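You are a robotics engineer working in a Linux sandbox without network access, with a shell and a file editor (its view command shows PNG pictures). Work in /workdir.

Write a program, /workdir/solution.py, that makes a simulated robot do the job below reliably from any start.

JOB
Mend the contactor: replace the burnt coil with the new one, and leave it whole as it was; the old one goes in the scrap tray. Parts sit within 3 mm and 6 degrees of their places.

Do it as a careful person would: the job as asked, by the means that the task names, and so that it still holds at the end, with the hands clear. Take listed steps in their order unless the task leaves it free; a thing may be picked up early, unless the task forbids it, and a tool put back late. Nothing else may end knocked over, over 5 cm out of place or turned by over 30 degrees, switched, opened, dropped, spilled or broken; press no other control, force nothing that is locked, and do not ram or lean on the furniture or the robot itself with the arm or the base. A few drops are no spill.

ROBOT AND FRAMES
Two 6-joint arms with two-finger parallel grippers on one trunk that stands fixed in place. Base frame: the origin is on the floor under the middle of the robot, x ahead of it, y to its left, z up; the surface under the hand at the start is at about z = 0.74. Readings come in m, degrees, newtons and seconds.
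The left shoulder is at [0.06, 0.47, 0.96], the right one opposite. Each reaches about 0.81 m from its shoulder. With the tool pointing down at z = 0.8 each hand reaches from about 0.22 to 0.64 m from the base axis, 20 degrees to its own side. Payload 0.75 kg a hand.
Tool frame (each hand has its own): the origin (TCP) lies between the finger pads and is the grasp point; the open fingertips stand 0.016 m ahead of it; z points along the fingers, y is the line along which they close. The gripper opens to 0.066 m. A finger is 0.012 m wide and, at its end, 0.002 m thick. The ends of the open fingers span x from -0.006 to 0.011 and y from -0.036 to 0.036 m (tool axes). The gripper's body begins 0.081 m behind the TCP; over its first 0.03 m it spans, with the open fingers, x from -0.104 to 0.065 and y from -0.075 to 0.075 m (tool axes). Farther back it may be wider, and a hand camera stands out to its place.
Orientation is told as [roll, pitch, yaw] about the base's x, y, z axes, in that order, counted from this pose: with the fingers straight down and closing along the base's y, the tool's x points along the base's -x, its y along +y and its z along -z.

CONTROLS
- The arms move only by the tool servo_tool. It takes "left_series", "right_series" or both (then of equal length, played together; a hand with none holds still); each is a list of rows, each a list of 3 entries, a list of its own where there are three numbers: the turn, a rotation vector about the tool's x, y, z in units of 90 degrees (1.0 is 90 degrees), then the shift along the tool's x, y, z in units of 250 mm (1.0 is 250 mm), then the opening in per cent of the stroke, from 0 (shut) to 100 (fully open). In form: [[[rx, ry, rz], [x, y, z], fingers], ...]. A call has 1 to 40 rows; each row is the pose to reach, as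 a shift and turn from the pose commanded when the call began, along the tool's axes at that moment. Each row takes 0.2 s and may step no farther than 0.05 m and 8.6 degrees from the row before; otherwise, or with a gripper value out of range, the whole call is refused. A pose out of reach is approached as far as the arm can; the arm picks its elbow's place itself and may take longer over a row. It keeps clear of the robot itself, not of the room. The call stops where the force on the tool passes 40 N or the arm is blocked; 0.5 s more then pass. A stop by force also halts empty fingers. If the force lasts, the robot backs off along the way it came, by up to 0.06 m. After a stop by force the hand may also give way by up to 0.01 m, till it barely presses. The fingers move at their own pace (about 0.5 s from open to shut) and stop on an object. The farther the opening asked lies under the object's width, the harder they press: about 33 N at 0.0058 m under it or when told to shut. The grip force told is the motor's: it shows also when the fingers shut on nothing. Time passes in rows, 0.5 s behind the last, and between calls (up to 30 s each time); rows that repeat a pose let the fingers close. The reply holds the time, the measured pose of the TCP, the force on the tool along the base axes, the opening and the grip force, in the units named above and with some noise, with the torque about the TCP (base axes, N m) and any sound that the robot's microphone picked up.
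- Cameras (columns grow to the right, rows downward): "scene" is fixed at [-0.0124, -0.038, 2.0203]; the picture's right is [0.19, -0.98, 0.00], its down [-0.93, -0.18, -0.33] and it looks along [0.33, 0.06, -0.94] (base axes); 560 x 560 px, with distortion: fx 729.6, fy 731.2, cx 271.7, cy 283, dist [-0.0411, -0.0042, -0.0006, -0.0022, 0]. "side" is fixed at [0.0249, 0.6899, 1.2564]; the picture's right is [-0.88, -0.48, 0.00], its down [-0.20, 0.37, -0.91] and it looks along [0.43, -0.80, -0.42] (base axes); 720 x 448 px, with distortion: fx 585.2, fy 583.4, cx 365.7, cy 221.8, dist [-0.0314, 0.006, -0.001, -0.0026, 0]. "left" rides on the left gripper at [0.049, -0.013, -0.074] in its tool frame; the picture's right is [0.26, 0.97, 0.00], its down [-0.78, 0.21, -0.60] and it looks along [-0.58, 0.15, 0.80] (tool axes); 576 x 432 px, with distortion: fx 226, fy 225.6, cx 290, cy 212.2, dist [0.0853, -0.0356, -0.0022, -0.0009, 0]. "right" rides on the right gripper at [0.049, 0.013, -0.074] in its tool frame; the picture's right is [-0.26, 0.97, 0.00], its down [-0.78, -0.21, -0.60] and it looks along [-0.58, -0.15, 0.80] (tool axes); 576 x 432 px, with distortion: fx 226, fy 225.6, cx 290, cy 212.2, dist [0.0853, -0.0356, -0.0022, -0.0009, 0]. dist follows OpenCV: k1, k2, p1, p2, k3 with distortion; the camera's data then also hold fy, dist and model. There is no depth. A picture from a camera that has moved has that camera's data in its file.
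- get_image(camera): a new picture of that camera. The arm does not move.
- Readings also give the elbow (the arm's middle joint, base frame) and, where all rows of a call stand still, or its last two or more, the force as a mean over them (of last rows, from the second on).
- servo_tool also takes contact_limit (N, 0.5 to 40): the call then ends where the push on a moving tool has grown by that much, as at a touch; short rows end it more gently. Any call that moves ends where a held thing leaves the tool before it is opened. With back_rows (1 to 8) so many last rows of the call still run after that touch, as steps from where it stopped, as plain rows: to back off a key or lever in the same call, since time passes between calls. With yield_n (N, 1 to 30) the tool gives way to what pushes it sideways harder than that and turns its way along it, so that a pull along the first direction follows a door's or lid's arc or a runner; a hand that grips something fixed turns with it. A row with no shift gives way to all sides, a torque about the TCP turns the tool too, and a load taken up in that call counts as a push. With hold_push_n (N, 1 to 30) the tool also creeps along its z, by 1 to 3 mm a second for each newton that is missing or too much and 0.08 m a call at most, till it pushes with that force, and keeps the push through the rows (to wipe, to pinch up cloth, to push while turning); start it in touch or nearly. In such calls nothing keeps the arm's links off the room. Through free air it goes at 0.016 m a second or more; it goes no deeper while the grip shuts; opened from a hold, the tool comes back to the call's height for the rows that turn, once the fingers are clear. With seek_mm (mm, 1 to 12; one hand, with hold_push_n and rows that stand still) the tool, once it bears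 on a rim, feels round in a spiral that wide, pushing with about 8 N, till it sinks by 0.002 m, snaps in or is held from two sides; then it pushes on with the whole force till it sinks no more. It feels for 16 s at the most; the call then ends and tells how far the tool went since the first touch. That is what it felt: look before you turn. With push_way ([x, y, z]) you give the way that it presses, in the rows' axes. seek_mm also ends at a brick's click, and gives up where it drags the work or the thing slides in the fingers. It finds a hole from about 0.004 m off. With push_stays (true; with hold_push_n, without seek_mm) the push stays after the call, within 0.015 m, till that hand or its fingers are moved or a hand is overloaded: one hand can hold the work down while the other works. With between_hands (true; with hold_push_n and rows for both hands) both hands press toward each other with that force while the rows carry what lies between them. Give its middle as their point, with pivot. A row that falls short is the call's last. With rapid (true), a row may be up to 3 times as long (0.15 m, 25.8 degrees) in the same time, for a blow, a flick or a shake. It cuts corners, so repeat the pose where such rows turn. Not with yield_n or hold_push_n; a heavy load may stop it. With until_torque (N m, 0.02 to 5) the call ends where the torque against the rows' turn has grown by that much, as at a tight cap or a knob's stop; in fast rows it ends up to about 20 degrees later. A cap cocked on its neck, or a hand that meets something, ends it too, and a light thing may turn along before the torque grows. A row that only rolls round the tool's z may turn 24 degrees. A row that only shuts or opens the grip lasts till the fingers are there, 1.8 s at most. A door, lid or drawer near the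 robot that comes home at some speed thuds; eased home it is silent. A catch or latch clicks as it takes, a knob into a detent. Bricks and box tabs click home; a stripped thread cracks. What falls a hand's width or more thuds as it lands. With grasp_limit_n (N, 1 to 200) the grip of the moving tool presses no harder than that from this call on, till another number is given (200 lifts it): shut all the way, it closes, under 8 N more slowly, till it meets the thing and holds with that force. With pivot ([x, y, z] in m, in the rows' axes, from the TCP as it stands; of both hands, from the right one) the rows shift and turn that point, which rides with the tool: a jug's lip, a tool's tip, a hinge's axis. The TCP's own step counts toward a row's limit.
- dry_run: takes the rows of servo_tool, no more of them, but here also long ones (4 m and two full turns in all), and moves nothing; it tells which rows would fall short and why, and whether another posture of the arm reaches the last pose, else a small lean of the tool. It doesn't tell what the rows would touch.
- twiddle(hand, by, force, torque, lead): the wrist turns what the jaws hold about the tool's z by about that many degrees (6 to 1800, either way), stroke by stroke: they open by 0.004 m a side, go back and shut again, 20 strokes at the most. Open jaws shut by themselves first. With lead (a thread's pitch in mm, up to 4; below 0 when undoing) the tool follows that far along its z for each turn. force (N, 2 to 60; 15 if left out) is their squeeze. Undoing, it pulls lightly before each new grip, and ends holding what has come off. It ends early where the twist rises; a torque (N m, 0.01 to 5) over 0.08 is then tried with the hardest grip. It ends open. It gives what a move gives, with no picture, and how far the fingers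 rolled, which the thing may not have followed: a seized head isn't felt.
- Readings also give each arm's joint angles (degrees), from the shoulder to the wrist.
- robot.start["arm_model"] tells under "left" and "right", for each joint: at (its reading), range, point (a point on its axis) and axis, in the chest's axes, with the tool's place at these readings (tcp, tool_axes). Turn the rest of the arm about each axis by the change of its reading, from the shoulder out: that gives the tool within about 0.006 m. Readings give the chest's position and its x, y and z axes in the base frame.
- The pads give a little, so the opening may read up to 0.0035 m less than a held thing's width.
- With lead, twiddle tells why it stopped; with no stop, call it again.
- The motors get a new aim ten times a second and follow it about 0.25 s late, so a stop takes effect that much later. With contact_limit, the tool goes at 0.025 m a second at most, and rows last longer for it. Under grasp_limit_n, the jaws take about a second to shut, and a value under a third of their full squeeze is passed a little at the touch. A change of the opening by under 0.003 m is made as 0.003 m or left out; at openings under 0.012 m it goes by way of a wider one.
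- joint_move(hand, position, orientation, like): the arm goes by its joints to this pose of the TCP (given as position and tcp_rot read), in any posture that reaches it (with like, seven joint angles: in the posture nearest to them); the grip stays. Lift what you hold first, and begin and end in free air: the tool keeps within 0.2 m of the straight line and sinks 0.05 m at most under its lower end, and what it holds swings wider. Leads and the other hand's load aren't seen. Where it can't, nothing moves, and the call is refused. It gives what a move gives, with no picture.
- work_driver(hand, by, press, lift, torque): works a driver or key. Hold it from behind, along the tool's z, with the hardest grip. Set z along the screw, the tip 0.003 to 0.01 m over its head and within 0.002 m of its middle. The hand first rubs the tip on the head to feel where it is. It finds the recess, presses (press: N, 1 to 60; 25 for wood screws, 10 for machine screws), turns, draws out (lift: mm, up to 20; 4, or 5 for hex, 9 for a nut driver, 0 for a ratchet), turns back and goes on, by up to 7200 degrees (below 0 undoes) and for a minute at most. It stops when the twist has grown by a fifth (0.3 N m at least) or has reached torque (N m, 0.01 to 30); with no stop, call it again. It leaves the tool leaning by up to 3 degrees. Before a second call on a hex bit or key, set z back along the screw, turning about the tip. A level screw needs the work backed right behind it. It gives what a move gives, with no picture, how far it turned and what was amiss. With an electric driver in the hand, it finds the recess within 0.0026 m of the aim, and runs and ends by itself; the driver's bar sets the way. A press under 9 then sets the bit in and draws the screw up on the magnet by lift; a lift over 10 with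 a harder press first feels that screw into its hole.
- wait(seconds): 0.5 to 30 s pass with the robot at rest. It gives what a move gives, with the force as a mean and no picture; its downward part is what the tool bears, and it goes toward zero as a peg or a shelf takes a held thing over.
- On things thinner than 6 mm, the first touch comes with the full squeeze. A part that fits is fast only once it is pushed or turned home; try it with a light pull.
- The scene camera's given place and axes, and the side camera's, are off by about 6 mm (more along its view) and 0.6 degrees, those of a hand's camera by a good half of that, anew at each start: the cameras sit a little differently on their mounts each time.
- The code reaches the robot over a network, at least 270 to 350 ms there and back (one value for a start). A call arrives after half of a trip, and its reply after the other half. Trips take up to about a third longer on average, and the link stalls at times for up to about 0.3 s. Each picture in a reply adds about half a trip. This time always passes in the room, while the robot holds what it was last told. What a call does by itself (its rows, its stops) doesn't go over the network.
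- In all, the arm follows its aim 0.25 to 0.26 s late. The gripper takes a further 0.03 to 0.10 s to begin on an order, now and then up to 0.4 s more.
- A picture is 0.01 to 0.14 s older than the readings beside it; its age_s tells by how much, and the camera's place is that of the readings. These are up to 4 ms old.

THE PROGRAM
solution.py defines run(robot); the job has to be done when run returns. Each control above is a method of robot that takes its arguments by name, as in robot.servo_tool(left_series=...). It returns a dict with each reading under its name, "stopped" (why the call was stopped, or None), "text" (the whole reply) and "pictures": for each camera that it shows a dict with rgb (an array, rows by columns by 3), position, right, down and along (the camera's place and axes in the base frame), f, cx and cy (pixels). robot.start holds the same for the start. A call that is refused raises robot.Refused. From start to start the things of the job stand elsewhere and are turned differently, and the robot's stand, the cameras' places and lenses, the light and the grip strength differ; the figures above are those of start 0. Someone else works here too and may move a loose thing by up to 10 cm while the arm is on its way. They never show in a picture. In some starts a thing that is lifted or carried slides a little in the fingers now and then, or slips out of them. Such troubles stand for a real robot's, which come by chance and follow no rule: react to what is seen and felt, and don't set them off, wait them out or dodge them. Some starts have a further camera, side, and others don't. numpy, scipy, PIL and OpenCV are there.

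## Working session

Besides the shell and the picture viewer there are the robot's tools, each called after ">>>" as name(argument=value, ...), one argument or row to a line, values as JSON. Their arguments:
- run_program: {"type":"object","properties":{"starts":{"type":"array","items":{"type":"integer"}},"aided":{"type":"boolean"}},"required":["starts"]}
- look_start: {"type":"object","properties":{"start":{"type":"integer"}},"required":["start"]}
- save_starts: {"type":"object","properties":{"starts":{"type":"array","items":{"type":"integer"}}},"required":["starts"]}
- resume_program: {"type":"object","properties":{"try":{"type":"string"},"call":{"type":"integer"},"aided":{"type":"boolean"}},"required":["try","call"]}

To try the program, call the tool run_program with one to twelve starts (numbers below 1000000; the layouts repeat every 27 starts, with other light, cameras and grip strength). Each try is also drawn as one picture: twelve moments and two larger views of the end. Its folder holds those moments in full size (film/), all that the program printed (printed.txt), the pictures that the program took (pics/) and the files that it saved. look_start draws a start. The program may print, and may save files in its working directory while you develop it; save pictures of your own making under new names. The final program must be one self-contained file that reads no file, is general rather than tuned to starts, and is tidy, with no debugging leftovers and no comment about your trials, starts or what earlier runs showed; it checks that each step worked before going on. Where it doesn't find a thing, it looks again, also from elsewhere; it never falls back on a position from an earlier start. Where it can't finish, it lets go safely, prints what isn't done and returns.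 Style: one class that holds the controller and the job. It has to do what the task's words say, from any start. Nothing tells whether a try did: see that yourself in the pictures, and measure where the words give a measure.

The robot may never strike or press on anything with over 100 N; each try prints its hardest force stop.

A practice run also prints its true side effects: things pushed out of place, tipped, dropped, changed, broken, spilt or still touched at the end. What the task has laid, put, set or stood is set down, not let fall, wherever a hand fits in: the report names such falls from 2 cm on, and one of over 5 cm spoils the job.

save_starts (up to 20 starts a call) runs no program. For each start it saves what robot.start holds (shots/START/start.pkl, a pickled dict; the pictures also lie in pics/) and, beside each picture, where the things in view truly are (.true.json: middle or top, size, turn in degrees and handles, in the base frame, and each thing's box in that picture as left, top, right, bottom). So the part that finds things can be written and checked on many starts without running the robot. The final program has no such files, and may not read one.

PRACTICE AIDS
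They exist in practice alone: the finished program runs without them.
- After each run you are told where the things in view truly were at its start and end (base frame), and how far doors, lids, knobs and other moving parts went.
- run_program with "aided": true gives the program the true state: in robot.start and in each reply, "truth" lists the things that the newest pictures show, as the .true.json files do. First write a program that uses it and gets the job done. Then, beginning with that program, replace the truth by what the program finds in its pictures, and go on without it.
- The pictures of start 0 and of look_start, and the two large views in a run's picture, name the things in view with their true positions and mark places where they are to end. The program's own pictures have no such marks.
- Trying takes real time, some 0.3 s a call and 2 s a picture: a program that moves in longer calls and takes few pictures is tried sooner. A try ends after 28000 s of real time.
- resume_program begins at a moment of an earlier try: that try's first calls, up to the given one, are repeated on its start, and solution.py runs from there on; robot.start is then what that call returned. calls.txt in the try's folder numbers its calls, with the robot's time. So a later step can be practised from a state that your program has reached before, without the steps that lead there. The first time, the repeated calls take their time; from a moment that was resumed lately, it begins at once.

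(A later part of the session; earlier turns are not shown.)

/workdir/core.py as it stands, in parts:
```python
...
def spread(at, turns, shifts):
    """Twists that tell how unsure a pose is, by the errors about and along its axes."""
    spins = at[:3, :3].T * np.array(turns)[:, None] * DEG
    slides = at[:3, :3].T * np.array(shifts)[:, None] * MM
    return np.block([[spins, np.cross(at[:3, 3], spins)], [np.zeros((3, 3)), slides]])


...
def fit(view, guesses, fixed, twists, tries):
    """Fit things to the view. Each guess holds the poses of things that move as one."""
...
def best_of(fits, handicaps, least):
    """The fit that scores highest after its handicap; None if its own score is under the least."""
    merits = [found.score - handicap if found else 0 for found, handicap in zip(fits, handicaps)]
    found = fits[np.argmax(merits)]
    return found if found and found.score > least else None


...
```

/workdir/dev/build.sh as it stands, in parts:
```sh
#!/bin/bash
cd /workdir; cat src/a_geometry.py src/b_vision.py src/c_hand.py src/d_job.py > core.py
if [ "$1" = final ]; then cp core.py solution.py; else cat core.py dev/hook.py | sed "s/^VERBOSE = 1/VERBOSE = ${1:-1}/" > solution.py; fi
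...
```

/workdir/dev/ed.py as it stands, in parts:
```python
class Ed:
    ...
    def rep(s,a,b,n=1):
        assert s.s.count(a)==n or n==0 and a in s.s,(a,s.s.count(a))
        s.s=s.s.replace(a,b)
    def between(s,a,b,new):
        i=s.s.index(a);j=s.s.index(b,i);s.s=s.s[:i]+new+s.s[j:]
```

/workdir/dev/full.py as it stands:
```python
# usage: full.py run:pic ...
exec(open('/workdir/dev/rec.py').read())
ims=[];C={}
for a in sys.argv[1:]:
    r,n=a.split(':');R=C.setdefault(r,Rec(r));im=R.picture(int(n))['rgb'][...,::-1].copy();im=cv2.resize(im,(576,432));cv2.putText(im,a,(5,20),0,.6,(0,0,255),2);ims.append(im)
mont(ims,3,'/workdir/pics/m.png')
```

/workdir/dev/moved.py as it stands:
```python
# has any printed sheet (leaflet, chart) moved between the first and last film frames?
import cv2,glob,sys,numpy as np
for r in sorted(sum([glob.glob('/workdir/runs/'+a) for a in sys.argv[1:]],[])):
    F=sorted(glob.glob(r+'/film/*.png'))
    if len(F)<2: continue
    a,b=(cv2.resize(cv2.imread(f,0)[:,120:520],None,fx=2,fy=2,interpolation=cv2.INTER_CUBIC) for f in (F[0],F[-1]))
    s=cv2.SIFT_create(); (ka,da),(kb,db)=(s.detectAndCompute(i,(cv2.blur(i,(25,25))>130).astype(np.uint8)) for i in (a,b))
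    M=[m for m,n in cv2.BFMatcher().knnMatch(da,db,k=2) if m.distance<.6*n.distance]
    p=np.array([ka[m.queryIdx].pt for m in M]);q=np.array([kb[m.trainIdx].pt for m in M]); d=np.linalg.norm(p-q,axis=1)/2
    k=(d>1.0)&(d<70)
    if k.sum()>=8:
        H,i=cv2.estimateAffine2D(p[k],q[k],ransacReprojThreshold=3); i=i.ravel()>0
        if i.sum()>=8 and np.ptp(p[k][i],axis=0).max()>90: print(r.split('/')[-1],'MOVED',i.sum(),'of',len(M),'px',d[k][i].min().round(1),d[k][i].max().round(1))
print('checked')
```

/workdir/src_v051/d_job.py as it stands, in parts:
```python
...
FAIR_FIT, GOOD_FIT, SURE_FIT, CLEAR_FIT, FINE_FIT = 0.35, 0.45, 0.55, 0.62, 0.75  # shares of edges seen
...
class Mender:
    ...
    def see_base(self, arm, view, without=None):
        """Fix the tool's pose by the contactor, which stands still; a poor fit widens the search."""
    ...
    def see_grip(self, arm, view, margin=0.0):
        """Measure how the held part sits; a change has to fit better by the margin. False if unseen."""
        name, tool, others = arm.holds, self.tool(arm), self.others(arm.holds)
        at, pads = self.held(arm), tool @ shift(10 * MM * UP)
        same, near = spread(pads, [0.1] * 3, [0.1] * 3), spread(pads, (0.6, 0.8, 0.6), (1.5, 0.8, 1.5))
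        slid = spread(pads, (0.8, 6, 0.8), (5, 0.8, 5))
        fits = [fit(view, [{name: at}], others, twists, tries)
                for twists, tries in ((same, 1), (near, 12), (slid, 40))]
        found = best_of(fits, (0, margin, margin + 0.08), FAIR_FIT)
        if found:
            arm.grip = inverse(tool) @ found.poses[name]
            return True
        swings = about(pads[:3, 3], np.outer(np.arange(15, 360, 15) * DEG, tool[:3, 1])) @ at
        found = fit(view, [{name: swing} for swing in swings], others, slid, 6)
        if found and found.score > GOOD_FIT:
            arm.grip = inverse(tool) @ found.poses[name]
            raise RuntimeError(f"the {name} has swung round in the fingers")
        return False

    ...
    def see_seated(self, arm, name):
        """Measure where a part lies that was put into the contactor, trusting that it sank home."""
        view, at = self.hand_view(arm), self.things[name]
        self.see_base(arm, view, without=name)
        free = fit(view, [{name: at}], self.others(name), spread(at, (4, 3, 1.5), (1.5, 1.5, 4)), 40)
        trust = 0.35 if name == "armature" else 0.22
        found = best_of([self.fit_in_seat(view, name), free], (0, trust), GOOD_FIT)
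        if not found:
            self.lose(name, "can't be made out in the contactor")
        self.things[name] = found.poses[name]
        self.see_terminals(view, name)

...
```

```bash
cd /workdir; cat > /tmp/e4.py <<'EOF'
exec(open('/workdir/dev/ed.py').read())
with Ed('src/d_job.py') as e:
    e.between('        slid = spread(pads, (0.8, 6, 0.8)','        if found:\n            arm.grip','''        slide = spread(pads, (0.1, 6, 0.1), (5, 0.05, 5))  # only along the pads can it go far
        kept, eased, slid = (fit(view, [{name: at}], others, twists, tries)
                             for twists, tries in ((same, 1), (near, 12), (slide, 40)))
        slid = slid and fit(view, [slid.poses], others, near, 6)
        found = best_of((kept, eased, slid), (0, margin, margin + 0.08), FAIR_FIT)
''')
    e.rep('''for swing in swings], others, slid, 6)''','''for swing in swings], others, np.vstack([near, slide]), 6)''')
    e.rep('''        self.see_base(arm, view, without=name)
''','''        with suppress(RuntimeError):  # the part may hide it
            self.see_base(arm, view, without=name)
''')
EOF
python3 /tmp/e4.py; dev/build.sh 2; awk 'length>108 {print FILENAME": "FNR": "length}' src/*.py
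```

```text
1570 core.py
```

>>> run_program(
  starts=[210,211,212,213,214,215,216,217,218,219,220,221],
)

```text
start 210: the program ran to its end; ended at 555 s after 310 calls; force stops 0; side effects: none; picture: runs/053_start210/film.png
truly, at the start (base frame, m): new coil middle [0.34, -0.052, 0.755], turned 102.0 degrees; arc cover middle [0.45, 0.045, 0.809], turned -90.0 degrees; burnt coil middle [0.45, 0.045, 0.767], turned -90.0 degrees; scrap tray top [0.455, -0.17, 0.744], turned -90.0 degrees; scrap tray middle [0.455, -0.17, 0.755], turned -90.0 degrees; leaflet middle [0.652, 0.026, 0.873], turned -93.0 degrees; brown plug middle [0.335, -0.371, 0.746], turned -90.0 degrees; blue plug middle [0.375, -0.371, 0.746], turned -90.0 degrees; green plug middle [0.295, -0.383, 0.746], turned -90.0 degrees; black plug middle [0.415, -0.383, 0.746], turned -90.0 degrees; grey plug middle [0.255, -0.395, 0.746], turned -90.0 degrees
truly, at the end (base frame, m): new coil middle [0.451, 0.045, 0.767], turned -90.0 degrees; arc cover middle [0.45, 0.045, 0.809], turned -90.0 degrees; burnt coil middle [0.456, -0.169, 0.759], turned 121.0 degrees; scrap tray top [0.455, -0.17, 0.744], turned -90.0 degrees; green plug middle [0.295, -0.383, 0.746], turned -90.0 degrees; brown plug middle [0.335, -0.371, 0.746], turned -90.0 degrees; grey plug middle [0.255, -0.395, 0.746], turned -90.0 degrees; blue plug middle [0.375, -0.371, 0.746], turned -90.0 degrees; black plug middle [0.415, -0.383, 0.746], turned -90.0 degrees; scrap tray middle [0.455, -0.17, 0.755], turned -90.0 degrees; wiring chart middle [0.749, -0.47, 0.873], turned -90.0 degrees
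Trouble: the carrier is not where it was expected.
  t=545 call 306 HEARD snap STOP None F=[-5.8, 7.7, 20.8] w=0.0
END t 554.8 calls 310 pics 55 cpu 84

start 211: the program ran to its end; ended at 869 s after 448 calls; force stops 0; side effects: none; picture: runs/053_start211/film.png
truly, at the start (base frame, m): new coil middle [0.557, -0.105, 0.755], turned -175.0 degrees; arc cover middle [0.4, 0.045, 0.809], turned -90.0 degrees; burnt coil middle [0.4, 0.045, 0.767], turned -90.0 degrees; scrap tray top [0.374, -0.089, 0.744], turned -89.0 degrees; scrap tray middle [0.374, -0.089, 0.755], turned -89.0 degrees; blue plug middle [0.325, -0.371, 0.746], turned -90.0 degrees; brown plug middle [0.285, -0.371, 0.746], turned -90.0 degrees; black plug middle [0.365, -0.383, 0.746], turned -90.0 degrees; green plug middle [0.245, -0.383, 0.746], turned -90.0 degrees; grey plug middle [0.205, -0.395, 0.746], turned -90.0 degrees
truly, at the end (base frame, m): new coil middle [0.401, 0.046, 0.767], turned -90.0 degrees; iron armature middle [0.4, 0.044, 0.794], turned -90.0 degrees; contact carrier middle [0.401, 0.043, 0.803], turned -90.0 degrees; arc cover middle [0.251, 0.217, 0.757], turned -93.0 degrees; burnt coil middle [0.375, -0.086, 0.759], turned -89.0 degrees; scrap tray top [0.374, -0.089, 0.744], turned -89.0 degrees; black plug middle [0.365, -0.383, 0.746], turned -90.0 degrees; blue plug middle [0.325, -0.371, 0.746], turned -90.0 degrees; brown plug middle [0.285, -0.371, 0.746], turned -90.0 degrees; green plug middle [0.245, -0.383, 0.746], turned -90.0 degrees; grey plug middle [0.205, -0.395, 0.746], turned -90.0 degrees; wiring chart middle [0.699, -0.47, 0.873], turned -90.0 degrees; scrap tray middle [0.374, -0.089, 0.755], turned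 -89.0 degrees
Trouble: the cover is not between the fingers.
Trouble: the cover is not between the fingers.
Trouble: the cover is not between the fingers.
Trouble: the cover is not between the fingers.
Trouble: the cover is not between the fingers.
Not done: cover to seat
END t 868.7 calls 448 pics 85 cpu 211

start 212: the program ran to its end; ended at 408 s after 261 calls; force stops 0; side effects: none; picture: runs/053_start212/film.png
truly, at the start (base frame, m): new coil middle [0.315, 0.101, 0.755], turned 16.0 degrees; arc cover middle [0.45, 0.145, 0.809], turned -90.0 degrees; burnt coil middle [0.45, 0.145, 0.767], turned -90.0 degrees; scrap tray top [0.455, -0.07, 0.744], turned -90.0 degrees; scrap tray middle [0.455, -0.07, 0.755], turned -90.0 degrees; brown plug middle [0.335, -0.271, 0.746], turned -90.0 degrees; green plug middle [0.295, -0.283, 0.746], turned -90.0 degrees; blue plug middle [0.375, -0.271, 0.746], turned -90.0 degrees; leaflet middle [0.671, 0.192, 0.873], turned -92.0 degrees; grey plug middle [0.255, -0.295, 0.746], turned -90.0 degrees; black plug middle [0.415, -0.283, 0.746], turned -90.0 degrees
truly, at the end (base frame, m): new coil middle [0.45, 0.146, 0.767], turned -90.0 degrees; arc cover middle [0.45, 0.145, 0.809], turned -90.0 degrees; burnt coil middle [0.452, -0.07, 0.759], turned -135.0 degrees; scrap tray top [0.455, -0.07, 0.744], turned -90.0 degrees; grey plug middle [0.255, -0.295, 0.746], turned -90.0 degrees; green plug middle [0.295, -0.283, 0.746], turned -90.0 degrees; brown plug middle [0.335, -0.271, 0.746], turned -90.0 degrees; blue plug middle [0.375, -0.271, 0.746], turned -90.0 degrees; black plug middle [0.415, -0.283, 0.746], turned -90.0 degrees
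  t=399 call 257 HEARD snap STOP None F=[5.6, -5.3, 24.9] w=0.0
END t 407.8 calls 261 pics 48 cpu 64

start 213: the program ran to its end; ended at 445 s after 271 calls; force stops 0; side effects: none; picture: runs/053_start213/film.png
truly, at the start (base frame, m): new coil middle [0.368, 0.007, 0.755], turned -56.0 degrees; arc cover middle [0.5, 0.095, 0.809], turned -90.0 degrees; burnt coil middle [0.5, 0.095, 0.767], turned -90.0 degrees; scrap tray top [0.501, -0.059, 0.744], turned -38.0 degrees; scrap tray middle [0.501, -0.059, 0.755], turned -38.0 degrees; brown plug middle [0.385, -0.321, 0.746], turned -90.0 degrees; green plug middle [0.345, -0.333, 0.746], turned -90.0 degrees; blue plug middle [0.425, -0.321, 0.746], turned -90.0 degrees; grey plug middle [0.305, -0.345, 0.746], turned -90.0 degrees; black plug middle [0.465, -0.333, 0.746], turned -90.0 degrees
truly, at the end (base frame, m): new coil middle [0.5, 0.095, 0.767], turned -90.0 degrees; arc cover middle [0.5, 0.095, 0.809], turned -90.0 degrees; burnt coil middle [0.502, -0.058, 0.759], turned -53.0 degrees; scrap tray top [0.501, -0.059, 0.744], turned -38.0 degrees; grey plug middle [0.305, -0.345, 0.746], turned -90.0 degrees; green plug middle [0.345, -0.333, 0.746], turned -90.0 degrees; brown plug middle [0.385, -0.321, 0.746], turned -90.0 degrees; blue plug middle [0.425, -0.321, 0.746], turned -90.0 degrees; black plug middle [0.465, -0.333, 0.746], turned -90.0 degrees
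  t=435 call 267 HEARD snap STOP None F=[9.0, -3.5, 23.1] w=0.0
END t 444.8 calls 271 pics 49 cpu 62

start 214: the program ran to its end; ended at 548 s after 322 calls; force stops 0; side effects: none; picture: runs/053_start214/film.png
truly, at the start (base frame, m): new coil middle [0.528, -0.039, 0.755], turned 29.0 degrees; arc cover middle [0.5, 0.145, 0.809], turned -90.0 degrees; burnt coil middle [0.5, 0.145, 0.767], turned -90.0 degrees; scrap tray top [0.356, -0.087, 0.744], turned -142.0 degrees; scrap tray middle [0.356, -0.087, 0.755], turned -142.0 degrees; brown plug middle [0.385, -0.271, 0.746], turned -90.0 degrees; green plug middle [0.345, -0.283, 0.746], turned -90.0 degrees; blue plug middle [0.425, -0.271, 0.746], turned -90.0 degrees; leaflet middle [0.708, 0.123, 0.873], turned -99.0 degrees; grey plug middle [0.305, -0.295, 0.746], turned -90.0 degrees; black plug middle [0.465, -0.283, 0.746], turned -90.0 degrees
truly, at the end (base frame, m): new coil middle [0.501, 0.144, 0.767], turned -90.0 degrees; arc cover middle [0.5, 0.145, 0.809], turned -90.0 degrees; burnt coil middle [0.352, -0.083, 0.759], turned -52.0 degrees; scrap tray top [0.356, -0.087, 0.744], turned -142.0 degrees; grey plug middle [0.305, -0.295, 0.746], turned -90.0 degrees; green plug middle [0.345, -0.283, 0.746], turned -90.0 degrees; brown plug middle [0.385, -0.271, 0.746], turned -90.0 degrees; blue plug middle [0.425, -0.271, 0.746], turned -90.0 degrees; black plug middle [0.465, -0.283, 0.746], turned -90.0 degrees; scrap tray middle [0.356, -0.087, 0.755], turned -142.0 degrees
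Trouble: the armature left the fingers.
  t=539 call 318 HEARD snap STOP None F=[5.9, -1.4, 22.0] w=0.0
END t 547.4 calls 322 pics 56 cpu 81

start 215: the program ran to its end; ended at 462 s after 266 calls; force stops 0; side effects: none; picture: runs/053_start215/film.png
truly, at the start (base frame, m): new coil middle [0.316, -0.001, 0.755], turned -69.0 degrees; arc cover middle [0.45, 0.095, 0.809], turned -90.0 degrees; burnt coil middle [0.45, 0.095, 0.767], turned -90.0 degrees; scrap tray top [0.455, -0.12, 0.744], turned -90.0 degrees; scrap tray middle [0.455, -0.12, 0.755], turned -90.0 degrees; brown plug middle [0.335, -0.321, 0.746], turned -90.0 degrees; blue plug middle [0.375, -0.321, 0.746], turned -90.0 degrees; green plug middle [0.295, -0.333, 0.746], turned -90.0 degrees; black plug middle [0.415, -0.333, 0.746], turned -90.0 degrees; grey plug middle [0.255, -0.345, 0.746], turned -90.0 degrees; leaflet middle [0.689, 0.028, 0.873], turned -90.0 degrees
truly, at the end (base frame, m): new coil middle [0.45, 0.095, 0.767], turned -90.0 degrees; arc cover middle [0.45, 0.095, 0.809], turned -90.0 degrees; burnt coil middle [0.455, -0.118, 0.759], turned -135.0 degrees; scrap tray top [0.455, -0.119, 0.744], turned -90.0 degrees; green plug middle [0.295, -0.333, 0.746], turned -90.0 degrees; grey plug middle [0.255, -0.345, 0.746], turned -90.0 degrees; brown plug middle [0.335, -0.321, 0.746], turned -90.0 degrees; blue plug middle [0.375, -0.321, 0.746], turned -90.0 degrees; black plug middle [0.415, -0.333, 0.746], turned -90.0 degrees; scrap tray middle [0.455, -0.119, 0.755], turned -90.0 degrees; wiring chart middle [0.749, -0.42, 0.873], turned -90.0 degrees
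Trouble: the burnt coil is not where it was expected.
  t=453 call 262 HEARD snap STOP None F=[5.9, -3.3, 24.2] w=0.0
END t 462.1 calls 266 pics 51 cpu 87

start 216: the program ran to its end; ended at 398 s after 260 calls; force stops 0; side effects: none; picture: runs/053_start216/film.png
truly, at the start (base frame, m): new coil middle [0.405, -0.105, 0.755], turned -133.0 degrees; arc cover middle [0.45, 0.095, 0.809], turned -90.0 degrees; burnt coil middle [0.45, 0.095, 0.767], turned -90.0 degrees; scrap tray top [0.329, 0.059, 0.744], turned 97.0 degrees; scrap tray middle [0.329, 0.059, 0.755], turned 97.0 degrees; brown plug middle [0.335, -0.321, 0.746], turned -90.0 degrees; blue plug middle [0.375, -0.321, 0.746], turned -90.0 degrees; green plug middle [0.295, -0.333, 0.746], turned -90.0 degrees; black plug middle [0.415, -0.333, 0.746], turned -90.0 degrees; grey plug middle [0.255, -0.345, 0.746], turned -90.0 degrees; leaflet middle [0.699, 0.051, 0.873], turned -98.0 degrees
truly, at the end (base frame, m): new coil middle [0.45, 0.095, 0.767], turned -89.0 degrees; arc cover middle [0.45, 0.095, 0.809], turned -90.0 degrees; burnt coil middle [0.33, 0.06, 0.759], turned -53.0 degrees; scrap tray top [0.329, 0.059, 0.744], turned 97.0 degrees; green plug middle [0.295, -0.333, 0.746], turned -90.0 degrees; grey plug middle [0.255, -0.345, 0.746], turned -90.0 degrees; brown plug middle [0.335, -0.321, 0.746], turned -90.0 degrees; blue plug middle [0.375, -0.321, 0.746], turned -90.0 degrees; black plug middle [0.415, -0.333, 0.746], turned -90.0 degrees; wiring chart middle [0.749, -0.42, 0.873], turned -90.0 degrees
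  t=388 call 256 HEARD snap STOP None F=[2.8, -0.9, 19.8] w=0.0
END t 397.4 calls 260 pics 48 cpu 59

start 217: the program ran to its end; ended at 476 s after 284 calls; force stops 0; side effects: none; picture: runs/053_start217/film.png
truly, at the start (base frame, m): new coil middle [0.4, -0.048, 0.755], turned 18.0 degrees; arc cover middle [0.5, 0.195, 0.809], turned -90.0 degrees; burnt coil middle [0.5, 0.195, 0.767], turned -90.0 degrees; scrap tray top [0.505, -0.02, 0.744], turned -90.0 degrees; scrap tray middle [0.505, -0.02, 0.755], turned -90.0 degrees; brown plug middle [0.385, -0.221, 0.746], turned -90.0 degrees; blue plug middle [0.425, -0.221, 0.746], turned -90.0 degrees; green plug middle [0.345, -0.233, 0.746], turned -90.0 degrees; grey plug middle [0.305, -0.245, 0.746], turned -90.0 degrees; black plug middle [0.465, -0.233, 0.746], turned -90.0 degrees
truly, at the end (base frame, m): new coil middle [0.5, 0.195, 0.767], turned -90.0 degrees; arc cover middle [0.5, 0.195, 0.809], turned -90.0 degrees; burnt coil middle [0.503, -0.019, 0.759], turned -135.0 degrees; scrap tray top [0.505, -0.02, 0.744], turned -90.0 degrees; grey plug middle [0.305, -0.245, 0.746], turned -90.0 degrees; green plug middle [0.345, -0.233, 0.746], turned -90.0 degrees; brown plug middle [0.385, -0.221, 0.746], turned -90.0 degrees; blue plug middle [0.425, -0.221, 0.746], turned -90.0 degrees; black plug middle [0.465, -0.233, 0.746], turned -90.0 degrees
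Trouble: the burnt coil is not where it was expected.
  t=467 call 280 HEARD snap STOP None F=[1.6, -2.3, 24.0] w=0.0
END t 475.4 calls 284 pics 53 cpu 76

start 218: the program ran to its end; ended at 473 s after 274 calls; force stops 0; side effects: none; picture: runs/053_start218/film.png
truly, at the start (base frame, m): new coil middle [0.34, 0.041, 0.755], turned -177.0 degrees; arc cover middle [0.45, 0.095, 0.809], turned -90.0 degrees; burnt coil middle [0.45, 0.095, 0.767], turned -90.0 degrees; scrap tray top [0.412, -0.08, 0.744], turned -176.0 degrees; scrap tray middle [0.412, -0.08, 0.755], turned -176.0 degrees; brown plug middle [0.335, -0.321, 0.746], turned -90.0 degrees; blue plug middle [0.375, -0.321, 0.746], turned -90.0 degrees; green plug middle [0.295, -0.333, 0.746], turned -90.0 degrees; black plug middle [0.415, -0.333, 0.746], turned -90.0 degrees; grey plug middle [0.255, -0.345, 0.746], turned -90.0 degrees; leaflet middle [0.636, 0.079, 0.873], turned -82.0 degrees
truly, at the end (base frame, m): new coil middle [0.451, 0.094, 0.767], turned -90.0 degrees; arc cover middle [0.45, 0.095, 0.809], turned -90.0 degrees; burnt coil middle [0.413, -0.079, 0.759], turned -160.0 degrees; scrap tray top [0.412, -0.08, 0.744], turned -176.0 degrees; green plug middle [0.295, -0.333, 0.746], turned -90.0 degrees; grey plug middle [0.255, -0.345, 0.746], turned -90.0 degrees; brown plug middle [0.335, -0.321, 0.746], turned -90.0 degrees; blue plug middle [0.375, -0.321, 0.746], turned -90.0 degrees; black plug middle [0.415, -0.333, 0.746], turned -90.0 degrees; wiring chart middle [0.749, -0.42, 0.873], turned -90.0 degrees
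Trouble: the burnt coil is not where it was expected.
  t=464 call 270 HEARD snap STOP None F=[-0.9, 1.7, 24.3] w=0.0
END t 472.8 calls 274 pics 50 cpu 76

start 219: the program ran to its end; ended at 368 s after 232 calls; force stops 0; side effects: none; picture: runs/053_start219/film.png
truly, at the start (base frame, m): new coil middle [0.299, -0.109, 0.755], turned -146.0 degrees; arc cover middle [0.35, -0.005, 0.809], turned -90.0 degrees; burnt coil middle [0.35, -0.005, 0.767], turned -90.0 degrees; scrap tray top [0.355, -0.22, 0.744], turned -90.0 degrees; scrap tray middle [0.355, -0.22, 0.755], turned -90.0 degrees; leaflet middle [0.572, -0.047, 0.873], turned -79.0 degrees; blue plug middle [0.275, -0.421, 0.746], turned -90.0 degrees; black plug middle [0.315, -0.433, 0.746], turned -90.0 degrees; brown plug middle [0.235, -0.421, 0.746], turned -90.0 degrees; green plug middle [0.195, -0.433, 0.746], turned -90.0 degrees
truly, at the end (base frame, m): new coil middle [0.35, -0.004, 0.767], turned -90.0 degrees; arc cover middle [0.35, -0.005, 0.809], turned -90.0 degrees; burnt coil middle [0.354, -0.219, 0.759], turned -135.0 degrees; scrap tray top [0.355, -0.219, 0.744], turned -90.0 degrees; black plug middle [0.315, -0.433, 0.746], turned -90.0 degrees; blue plug middle [0.275, -0.421, 0.746], turned -90.0 degrees; brown plug middle [0.235, -0.421, 0.746], turned -90.0 degrees; green plug middle [0.195, -0.433, 0.746], turned -90.0 degrees; grey plug middle [0.155, -0.445, 0.746], turned -90.0 degrees; scrap tray middle [0.355, -0.219, 0.755], turned -90.0 degrees; wiring chart middle [0.649, -0.52, 0.873], turned -90.0 degrees
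  t=359 call 228 HEARD snap STOP None F=[-11.9, 21.1, 22.0] w=0.0
END t 368.2 calls 232 pics 42 cpu 56

start 220: the program ran to its end; ended at 435 s after 275 calls; force stops 0; side effects: none; picture: runs/053_start220/film.png
truly, at the start (base frame, m): new coil middle [0.329, 0.031, 0.755], turned 119.0 degrees; arc cover middle [0.45, 0.095, 0.809], turned -90.0 degrees; burnt coil middle [0.45, 0.095, 0.767], turned -90.0 degrees; scrap tray top [0.455, -0.12, 0.744], turned -90.0 degrees; scrap tray middle [0.455, -0.12, 0.755], turned -90.0 degrees; brown plug middle [0.335, -0.321, 0.746], turned -90.0 degrees; blue plug middle [0.375, -0.321, 0.746], turned -90.0 degrees; green plug middle [0.295, -0.333, 0.746], turned -90.0 degrees; black plug middle [0.415, -0.333, 0.746], turned -90.0 degrees; grey plug middle [0.255, -0.345, 0.746], turned -90.0 degrees; leaflet middle [0.654, 0.084, 0.873], turned -92.0 degrees
truly, at the end (base frame, m): new coil middle [0.45, 0.095, 0.767], turned -90.0 degrees; arc cover middle [0.45, 0.095, 0.809], turned -90.0 degrees; burnt coil middle [0.455, -0.118, 0.759], turned -135.0 degrees; scrap tray top [0.455, -0.12, 0.744], turned -90.0 degrees; green plug middle [0.295, -0.333, 0.746], turned -90.0 degrees; grey plug middle [0.255, -0.345, 0.746], turned -90.0 degrees; brown plug middle [0.335, -0.321, 0.746], turned -90.0 degrees; blue plug middle [0.375, -0.321, 0.746], turned -90.0 degrees; black plug middle [0.415, -0.333, 0.746], turned -90.0 degrees; scrap tray middle [0.455, -0.12, 0.755], turned -90.0 degrees; wiring chart middle [0.749, -0.42, 0.873], turned -90.0 degrees
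  t=426 call 271 HEARD snap STOP None F=[0.1, 1.6, 20.7] w=0.0
END t 435.2 calls 275 pics 48 cpu 59

start 221: the program ran to its end; ended at 437 s after 259 calls; force stops 0; side effects: none; picture: runs/053_start221/film.png
truly, at the start (base frame, m): new coil middle [0.353, 0.118, 0.755], turned -172.0 degrees; arc cover middle [0.45, 0.045, 0.809], turned -90.0 degrees; burnt coil middle [0.45, 0.045, 0.767], turned -90.0 degrees; scrap tray top [0.455, -0.17, 0.744], turned -90.0 degrees; scrap tray middle [0.455, -0.17, 0.755], turned -90.0 degrees; brown plug middle [0.335, -0.371, 0.746], turned -90.0 degrees; green plug middle [0.295, -0.383, 0.746], turned -90.0 degrees; blue plug middle [0.375, -0.371, 0.746], turned -90.0 degrees
truly, at the end (base frame, m): new coil middle [0.451, 0.045, 0.767], turned -90.0 degrees; arc cover middle [0.45, 0.045, 0.809], turned -90.0 degrees; burnt coil middle [0.456, -0.169, 0.759], turned 135.0 degrees; scrap tray top [0.455, -0.17, 0.744], turned -90.0 degrees; green plug middle [0.295, -0.383, 0.746], turned -90.0 degrees; brown plug middle [0.335, -0.371, 0.746], turned -90.0 degrees; blue plug middle [0.375, -0.371, 0.746], turned -90.0 degrees; grey plug middle [0.255, -0.395, 0.746], turned -90.0 degrees; black plug middle [0.415, -0.383, 0.746], turned -90.0 degrees; scrap tray middle [0.455, -0.17, 0.755], turned -90.0 degrees; wiring chart middle [0.749, -0.47, 0.873], turned -90.0 degrees
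  t=427 call 255 HEARD snap STOP None F=[-7.9, 9.9, 20.0] w=0.0
END t 436.4 calls 259 pics 48 cpu 60
```

```bash
cd /workdir; python3 dev/moved.py '053*'; grep -v '^     mv\|mount' runs/053_start211/log.txt > /tmp/l.txt; grep -n -A12 'PLAN cover->aside' /tmp/l.txt | cut -c1-200; awk '/PLAN cover->seat/{c++} c>=1 && c<=3' /tmp/l.txt | cut -c1-200 | grep -v "^   fit.*n=[0-9][0-9] " | head -70
```

```text
checked
21:t=9 call 3 p1 PLAN cover->aside left via=aside up=[0. 0. 1.]>[0. 0. 1.] from [406.11  45.36 822.16] lean 10 span 0.524 roll 44 to [299.99 220.66 770.16] lean 10 span 0.322 roll 62
22-   fit p1 ['base', 'cover', 'carrier', 'armature', 'burnt coil'] s=0.93 n=985 u=1.8 d=[-2.38 -1.45 -6.45] r=[ 1.71 -3.02 -1.35]
23-   fit p2 ['base', 'cover', 'carrier', 'armature', 'burnt coil'] s=0.93 n=1001 u=0.5 d=[0.44 0.16 0.11] r=[-0.3  -0.19 -0.06]
24-  t=35 descend touch=False e=[ 0.32 -0.4   0.73] F=[-5.0, 7.7, 4.9]
25-  t=40 call 17 HEARD pop STOP None F=[-1.5, 2.8, 1.2] w=55.1
26-  t=40 grip 55.1 F=[-1.5, 2.8, 1.2] skew=[0.19 0.17 0.05] off=[9.88 2.94 3.14] bias=[ 1.16 -0.1  -0.12 -3.5   1.17  0.63]
27-   fit p3 ['cover'] s=0.78 n=808 u=2.8 d=[0.04 0.15 0.02] r=[-0.01  0.    0.23]
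28-   fit p3 ['cover'] s=0.89 n=810 u=1.2 d=[ 0.13  0.18 -0.03] r=[ 0.28 -0.15  0.63]
29-   fit p3 ['cover'] s=0.78 n=807 u=2.0 d=[-0.    0.3   0.18] r=[-0.14  0.    0.2 ]
30-   fit p3 ['cover'] s=0.89 n=810 u=1.0 d=[ 0.13 -0.12 -0.22] r=[ 0.4  -0.16  0.44]
31-  t=50 descend touch=True e=[ 0.59  0.37 24.7 ] F=[-6.1, 6.9, 18.3]
32-   fit p4 ['cover'] s=0.98 n=826 u=0.2 d=[ 0.27 -0.49 -0.09] r=[0.24 0.42 0.12]
33-t=56 call 28 p5 PLAN carrier->aside left via=aside up=[0. 0. 1.]>[0. 0. 1.] from [406.11  45.36 817.16] lean 10 span 0.524 roll 43 to [419.99 220.66 764.16] lean 10 span 0.419 roll 67
t=339 call 212 p40 PLAN cover->seat left via=seat up=[-0.  0.  1.]>[0. 0. 1.] from [300.33 240.37 770.15] lean 5 span 0.321 roll 52 to [405.86  65.78 822.15] lean 5 span 0.522 roll 41
   fit p40 ['cover'] s=0.16 n=735 u=1.6 d=[-8.29  1.45 -0.04] r=[0.13 0.44 0.29]
Trouble: the cover is not where it was expected.
   fit p41 ['cover'] s=0.48 n=251 u=1.3 d=[-3.91 11.09 -0.  ] r=[ 0.   -0.    0.95]
   fit p41 ['cover'] s=0.49 n=251 u=0.0 d=[-0.03  0.02 -0.  ] r=[ 0.   -0.    0.04]
   fit p41 ['cover'] s=0.25 n=252 u=1.0 d=[-3.63 -8.78 -0.01] r=[ 0.   -0.    0.58]
   fit p41 ['cover'] s=0.25 n=252 u=0.1 d=[-0.1 -0.5 -0. ] r=[ 0.   -0.    0.19]
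   fit p41 ['cover'] s=0.23 n=225 u=1.1 d=[ 5.73 -3.78  0.01] r=[0.   0.   4.21]
   fit p41 ['cover'] s=0.24 n=225 u=0.3 d=[ 0.85 -0.25  0.  ] r=[0.   0.   0.51]
  t=356 p41 SEARCH cover 0.49/251 [239.54 218.74] up=[0. 0. 1.]; 0.24/225 [ 674.31 -114.11] up=[0. 0. 1.]; 0.25/252 [239.13 249.56] up=[0. 0. 1.];
   fit p42 ['base', 'new coil', 'armature', 'carrier'] s=0.73 n=578 u=0.9 d=[ 6.11 -0.19 -0.18] r=[-0.17 -0.37  0.17]
   fit p42 ['cover'] s=0.87 n=687 u=3.5 d=[-1.79 26.08  2.77] r=[ 0.2  -0.03  0.69]
   fit p42 ['cover'] s=0.89 n=688 u=0.7 d=[-0.1  -0.06  0.46] r=[-0.01  0.03  0.01]
   fit p42 ['cover'] s=0.88 n=688 u=3.5 d=[ -6.11 -24.44   2.84] r=[-0.09 -0.01  0.65]
   fit p42 ['cover'] s=0.90 n=689 u=0.7 d=[-0.11 -0.11  0.47] r=[-0.01  0.03 -0.01]
   fit p42 ['cover'] s=0.86 n=686 u=3.2 d=[20.89 -0.65  2.85] r=[ 0.04 -0.17  0.64]
   fit p42 ['cover'] s=0.90 n=688 u=0.7 d=[-0.1  -0.08  0.41] r=[-0.01  0.04  0.02]
   fit p42 ['cover'] s=0.50 n=102 u=1.0 d=[-7.31 13.46  0.79] r=[-0.15 -0.01  1.95]
  t=362 p42 SEARCH cover 0.90/689 [237.15 223.11] up=[0. 0. 1.]; 0.90/688 [237.21 223.16] up=[0. 0. 1.]; 0.89/688 [237.18 223.19] up=[0. 0. 1.];
t=362 call 222 p43 PLAN cover->seat left via=aside up=[0. 0. 1.]>[0. 0. 1.] from [243.18 201.91 772.33] lean 5 span 0.371 roll -135 to [359.05 211.1  772.33] lean 5 span 0.362 roll 154
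   fit p43 ['cover'] s=0.95 n=743 u=0.6 d=[1.46 0.07 3.27] r=[ 0.62 -0.31  0.1 ]
   fit p44 ['cover'] s=0.98 n=790 u=0.5 d=[0.53 1.32 0.85] r=[-0.   -0.04  0.05]
  t=391 descend touch=False e=[-0.16 -0.46  0.02] F=[-0.6, 1.2, 6.4]
  t=393 grip 59.2 F=[-2.2, 3.4, 7.4] skew=[-0.86  0.6  -0.06] off=[6.08 0.57 5.22] bias=[ 1.73  0.07  0.45 -3.72  0.61  1.35]
Trouble: the cover is not between the fingers.
   fit p45 ['cover'] s=0.47 n=252 u=1.5 d=[-4.14 12.39  0.  ] r=[ 0.   -0.    1.97]
   fit p45 ['cover'] s=0.48 n=252 u=0.0 d=[ 0.01  0.11 -0.  ] r=[0.   0.   0.09]
   fit p45 ['cover'] s=0.24 n=253 u=0.6 d=[-4.63 -1.37 -0.  ] r=[ 0.   -0.    1.48]
   fit p45 ['cover'] s=0.27 n=253 u=1.1 d=[0.06 4.94 0.01] r=[-0.    0.   -0.13]
   fit p45 ['cover'] s=0.23 n=225 u=1.2 d=[ 5.9  -3.9   0.01] r=[0.   0.   4.48]
   fit p45 ['cover'] s=0.24 n=225 u=0.3 d=[ 1.05 -0.21  0.  ] r=[-0.    0.    0.39]
  t=405 p45 SEARCH cover 0.48/252 [240.83 219.77] up=[0. 0. 1.]; 0.27/253 [239.77 262.07] up=[0. 0. 1.]; 0.24/225 [ 674.68 -114.19] up=[0. 0. 1.];
   fit p46 ['base', 'new coil', 'armature', 'carrier'] s=0.73 n=580 u=0.3 d=[-0.33 -0.29 -0.49] r=[-0.    0.09 -0.08]
   fit p46 ['cover'] s=0.92 n=690 u=3.8 d=[-2.07 27.89  2.28] r=[ 0.22 -0.72  1.77]
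   fit p46 ['cover'] s=0.93 n=692 u=0.8 d=[-0.01 -0.04  0.34] r=[ 0.   -0.16  0.  ]
   fit p46 ['cover'] s=0.56 n=741 u=2.2 d=[-7.83  0.06  2.14] r=[ 0.15 -0.55  1.77]
   fit p46 ['cover'] s=0.56 n=742 u=0.7 d=[-0.01  0.07  0.3 ] r=[ 0.03 -0.12  0.02]
   fit p46 ['cover'] s=0.93 n=692 u=2.9 d=[14.43 -2.52  2.22] r=[ 0.06 -0.84  1.75]
   fit p46 ['cover'] s=0.94 n=692 u=0.8 d=[-0.02 -0.08  0.35] r=[ 0.01 -0.16 -0.01]
   fit p46 ['cover'] s=0.47 n=112 u=1.0 d=[-6.9  13.56  0.81] r=[-0.15 -0.01  2.02]
  t=411 p46 SEARCH cover 0.94/692 [238.44 224.3 ] up=[0. 0. 1.]; 0.93/692 [238.41 224.34] up=[0. 0. 1.]; 0.56/742 [237.48 253.92] up=[0. 0. 1.];
t=411 call 242 p47 PLAN cover->seat left via=aside up=[0. 0. 1.]>[0. 0. 1.] from [244.82 204.99 772.19] lean 0 span 0.356 roll -128 to [357.34 210.64 772.19] lean 0 span 0.350 roll 151
   fit p47 ['cover'] s=0.94 n=775 u=0.3 d=[ 0.99 -1.12 -0.26] r=[-0.08  0.    0.25]
   fit p48 ['cover'] s=0.97 n=820 u=0.4 d=[ 0.15  1.02 -0.22] r=[ 0.21 -0.09 -0.14]
  t=440 descend touch=False e=[-0.46  0.25 -0.13] F=[-4.4, 5.6, 5.6]
  t=442 grip 59.5 F=[-2.8, 3.2, 6.1] skew=[-0.98  0.67 -0.1 ] off=[ 6.59 -0.91  7.48] bias=[ 1.83  0.13  0.84 -3.77  0.18  1.5 ]
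Trouble: the cover is not between the fingers.
   fit p49 ['cover'] s=0.47 n=252 u=1.4 d=[-3.79 11.15 -0.  ] r=[ 0.   -0.    2.22]
   fit p49 ['cover'] s=0.47 n=252 u=0.0 d=[-0.17  0.04 -0.  ] r=[ 0.   -0.    0.06]
   fit p49 ['cover'] s=0.24 n=253 u=0.7 d=[-4.61 -2.63 -0.  ] r=[ 0.  -0.   1.9]
   fit p49 ['cover'] s=0.28 n=253 u=1.0 d=[-0.01  4.65  0.  ] r=[-0.    0.   -0.21]
   fit p49 ['cover'] s=0.24 n=225 u=1.2 d=[ 6.59 -4.03  0.01] r=[0.   0.   4.46]
   fit p49 ['cover'] s=0.24 n=223 u=0.2 d=[ 0.55 -0.16  0.  ] r=[0.   0.   0.54]
  t=454 p49 SEARCH cover 0.47/252 [241.39 219.97] up=[0. 0. 1.]; 0.28/253 [240.12 262.03] up=[0. 0. 1.]; 0.24/223 [ 674.87 -114.27] up=[0. 0. 1.];
   fit p50 ['base', 'new coil', 'armature', 'carrier'] s=0.71 n=579 u=0.3 d=[ 0.29 -0.36  0.58] r=[-0.08 -0.1  -0.04]
   fit p50 ['cover'] s=0.93 n=686 u=4.0 d=[-2.11 28.84  2.38] r=[ 0.3  -0.83  2.08]
   fit p50 ['cover'] s=0.93 n=688 u=0.9 d=[ 0.01 -0.04  0.34] r=[ 0.02 -0.18  0.02]
   fit p50 ['cover'] s=0.56 n=737 u=2.3 d=[-8.17  0.42  2.23] r=[ 0.17 -0.56  2.08]
   fit p50 ['cover'] s=0.56 n=738 u=0.8 d=[-0.03  0.09  0.39] r=[ 0.04 -0.14  0.02]
   fit p50 ['cover'] s=0.93 n=688 u=3.0 d=[13.56 -1.99  2.32] r=[ 0.14 -0.9   2.06]
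   fit p50 ['cover'] s=0.94 n=688 u=0.9 d=[-0.02 -0.08  0.37] r=[ 0.02 -0.18  0.  ]
   fit p50 ['cover'] s=0.44 n=112 u=2.4 d=[-27.02  17.25  -2.22] r=[0.26 0.21 1.75]
  t=460 p50 SEARCH cover 0.94/688 [238.99 224.75] up=[0. 0. 1.]; 0.93/688 [238.97 224.76] up=[0. 0. 1.]; 0.56/738 [237.88 254.32] up=[0. 0. 1.];
```

```bash
cd /workdir; grep 'grip \|PLAN cover' /tmp/l.txt | tail -22 | cut -c1-200; python3 dev/full.py 053_start211:40 053_start211:41 053_start211:42 053_start211:44 053_start211:82 053_start211:84
```

```text
t=362 call 222 p43 PLAN cover->seat left via=aside up=[0. 0. 1.]>[0. 0. 1.] from [243.18 201.91 772.33] lean 5 span 0.371 roll -135 to [359.05 211.1  772.33] lean 5 span 0.362 roll 154
  t=393 grip 59.2 F=[-2.2, 3.4, 7.4] skew=[-0.86  0.6  -0.06] off=[6.08 0.57 5.22] bias=[ 1.73  0.07  0.45 -3.72  0.61  1.35]
t=411 call 242 p47 PLAN cover->seat left via=aside up=[0. 0. 1.]>[0. 0. 1.] from [244.82 204.99 772.19] lean 0 span 0.356 roll -128 to [357.34 210.64 772.19] lean 0 span 0.350 roll 151
  t=442 grip 59.5 F=[-2.8, 3.2, 6.1] skew=[-0.98  0.67 -0.1 ] off=[ 6.59 -0.91  7.48] bias=[ 1.83  0.13  0.84 -3.77  0.18  1.5 ]
t=460 call 262 p51 PLAN cover->seat left via=seat up=[0. 0. 1.]>[0. 0. 1.] from [244.07 244.44 772.19] lean -0 span 0.327 roll 56 to [411.67  64.27 824.19] lean -0 span 0.577 roll 44
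  t=487 grip 59.4 F=[3.8, -3.6, 9.1] skew=[-0.67  1.   -0.19] off=[10.86 -3.41  7.39] bias=[ 1.88  0.14  1.13 -3.8  -0.11  1.58]
t=506 call 282 p55 PLAN cover->seat left via=seat up=[0. 0. 1.]>[0. 0. 1.] from [246.82 244.73 772.33] lean 5 span 0.318 roll 66 to [411.65  66.04 824.33] lean 5 span 0.564 roll 48
  t=535 grip 59.4 F=[3.6, 0.7, 11.4] skew=[-0.61  1.02 -0.23] off=[11.38 -4.35  8.7 ] bias=[ 1.93  0.15  1.38 -3.83 -0.35  1.65]
t=554 call 303 p59 PLAN cover->seat left via=seat up=[0. 0. 1.]>[0. 0. 1.] from [248.09 244.1  772.33] lean 5 span 0.320 roll 66 to [411.65  66.04 824.33] lean 5 span 0.564 roll 48
  t=582 grip 59.2 F=[-3.6, 4.6, 4.2] skew=[-0.62  1.01 -0.26] off=[11.77 -4.96  9.31] bias=[ 1.95  0.16  1.55 -3.85 -0.52  1.69]
t=600 call 325 p63 PLAN cover->seat left via=seat up=[0. 0. 1.]>[0. 0. 1.] from [248.69 243.42 772.33] lean 5 span 0.321 roll 67 to [411.65  66.04 824.33] lean 5 span 0.564 roll 49
  t=629 grip 59.5 F=[1.8, -1.1, 7.3] skew=[-0.61  1.1  -0.29] off=[12.09 -5.46 10.22] bias=[ 1.98  0.17  1.69 -3.86 -0.66  1.72]
t=647 call 347 p67 PLAN cover->seat left via=seat up=[0. 0. 1.]>[0. 0. 1.] from [250.32 242.23 772.33] lean 5 span 0.324 roll 67 to [411.65  66.04 824.33] lean 5 span 0.564 roll 49
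  t=673 grip 59.4 F=[-0.7, 3.0, 10.7] skew=[-0.73  1.23 -0.32] off=[12.3  -5.86 10.12] bias=[ 2.    0.18  1.8  -3.87 -0.77  1.75]
t=692 call 367 p71 PLAN cover->seat left via=seat up=[0. 0. 1.]>[0. 0. 1.] from [250.99 241.6  772.33] lean 5 span 0.325 roll 67 to [411.65  66.04 824.33] lean 5 span 0.564 roll 49
  t=724 grip 59.3 F=[-0.6, 1.8, 5.4] skew=[-0.54  1.18 -0.34] off=[12.46 -6.15 10.56] bias=[ 2.02  0.19  1.88 -3.88 -0.85  1.77]
t=742 call 392 p75 PLAN cover->seat left via=seat up=[0. 0. 1.]>[0. 0. 1.] from [253.26 241.48 772.33] lean 5 span 0.327 roll 68 to [411.65  66.04 824.33] lean 5 span 0.564 roll 49
  t=768 grip 59.0 F=[-5.8, 4.5, 9.1] skew=[-0.6   1.13 -0.36] off=[12.61 -6.43 10.58] bias=[ 2.04  0.19  1.95 -3.89 -0.92  1.78]
t=786 call 411 p79 PLAN cover->seat left via=seat up=[0. 0. 1.]>[0. 0. 1.] from [253.99 241.29 772.33] lean 5 span 0.328 roll 68 to [411.65  66.04 824.33] lean 5 span 0.564 roll 49
  t=812 grip 59.0 F=[-5.9, 4.6, 4.9] skew=[-0.57  1.13 -0.37] off=[12.73 -6.66 10.65] bias=[ 2.05  0.19  2.01 -3.89 -0.96  1.8 ]
t=831 call 431 p83 PLAN cover->seat left via=seat up=[0. 0. 1.]>[0. 0. 1.] from [256.47 240.47 772.33] lean 5 span 0.331 roll 68 to [411.65  66.04 824.33] lean 5 span 0.564 roll 49
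  t=857 grip 59.4 F=[3.3, -1.1, 4.2] skew=[-0.58  1.1  -0.39] off=[12.81 -6.83 10.87] bias=[ 2.07  0.19  2.05 -3.9  -1.    1.81]
```

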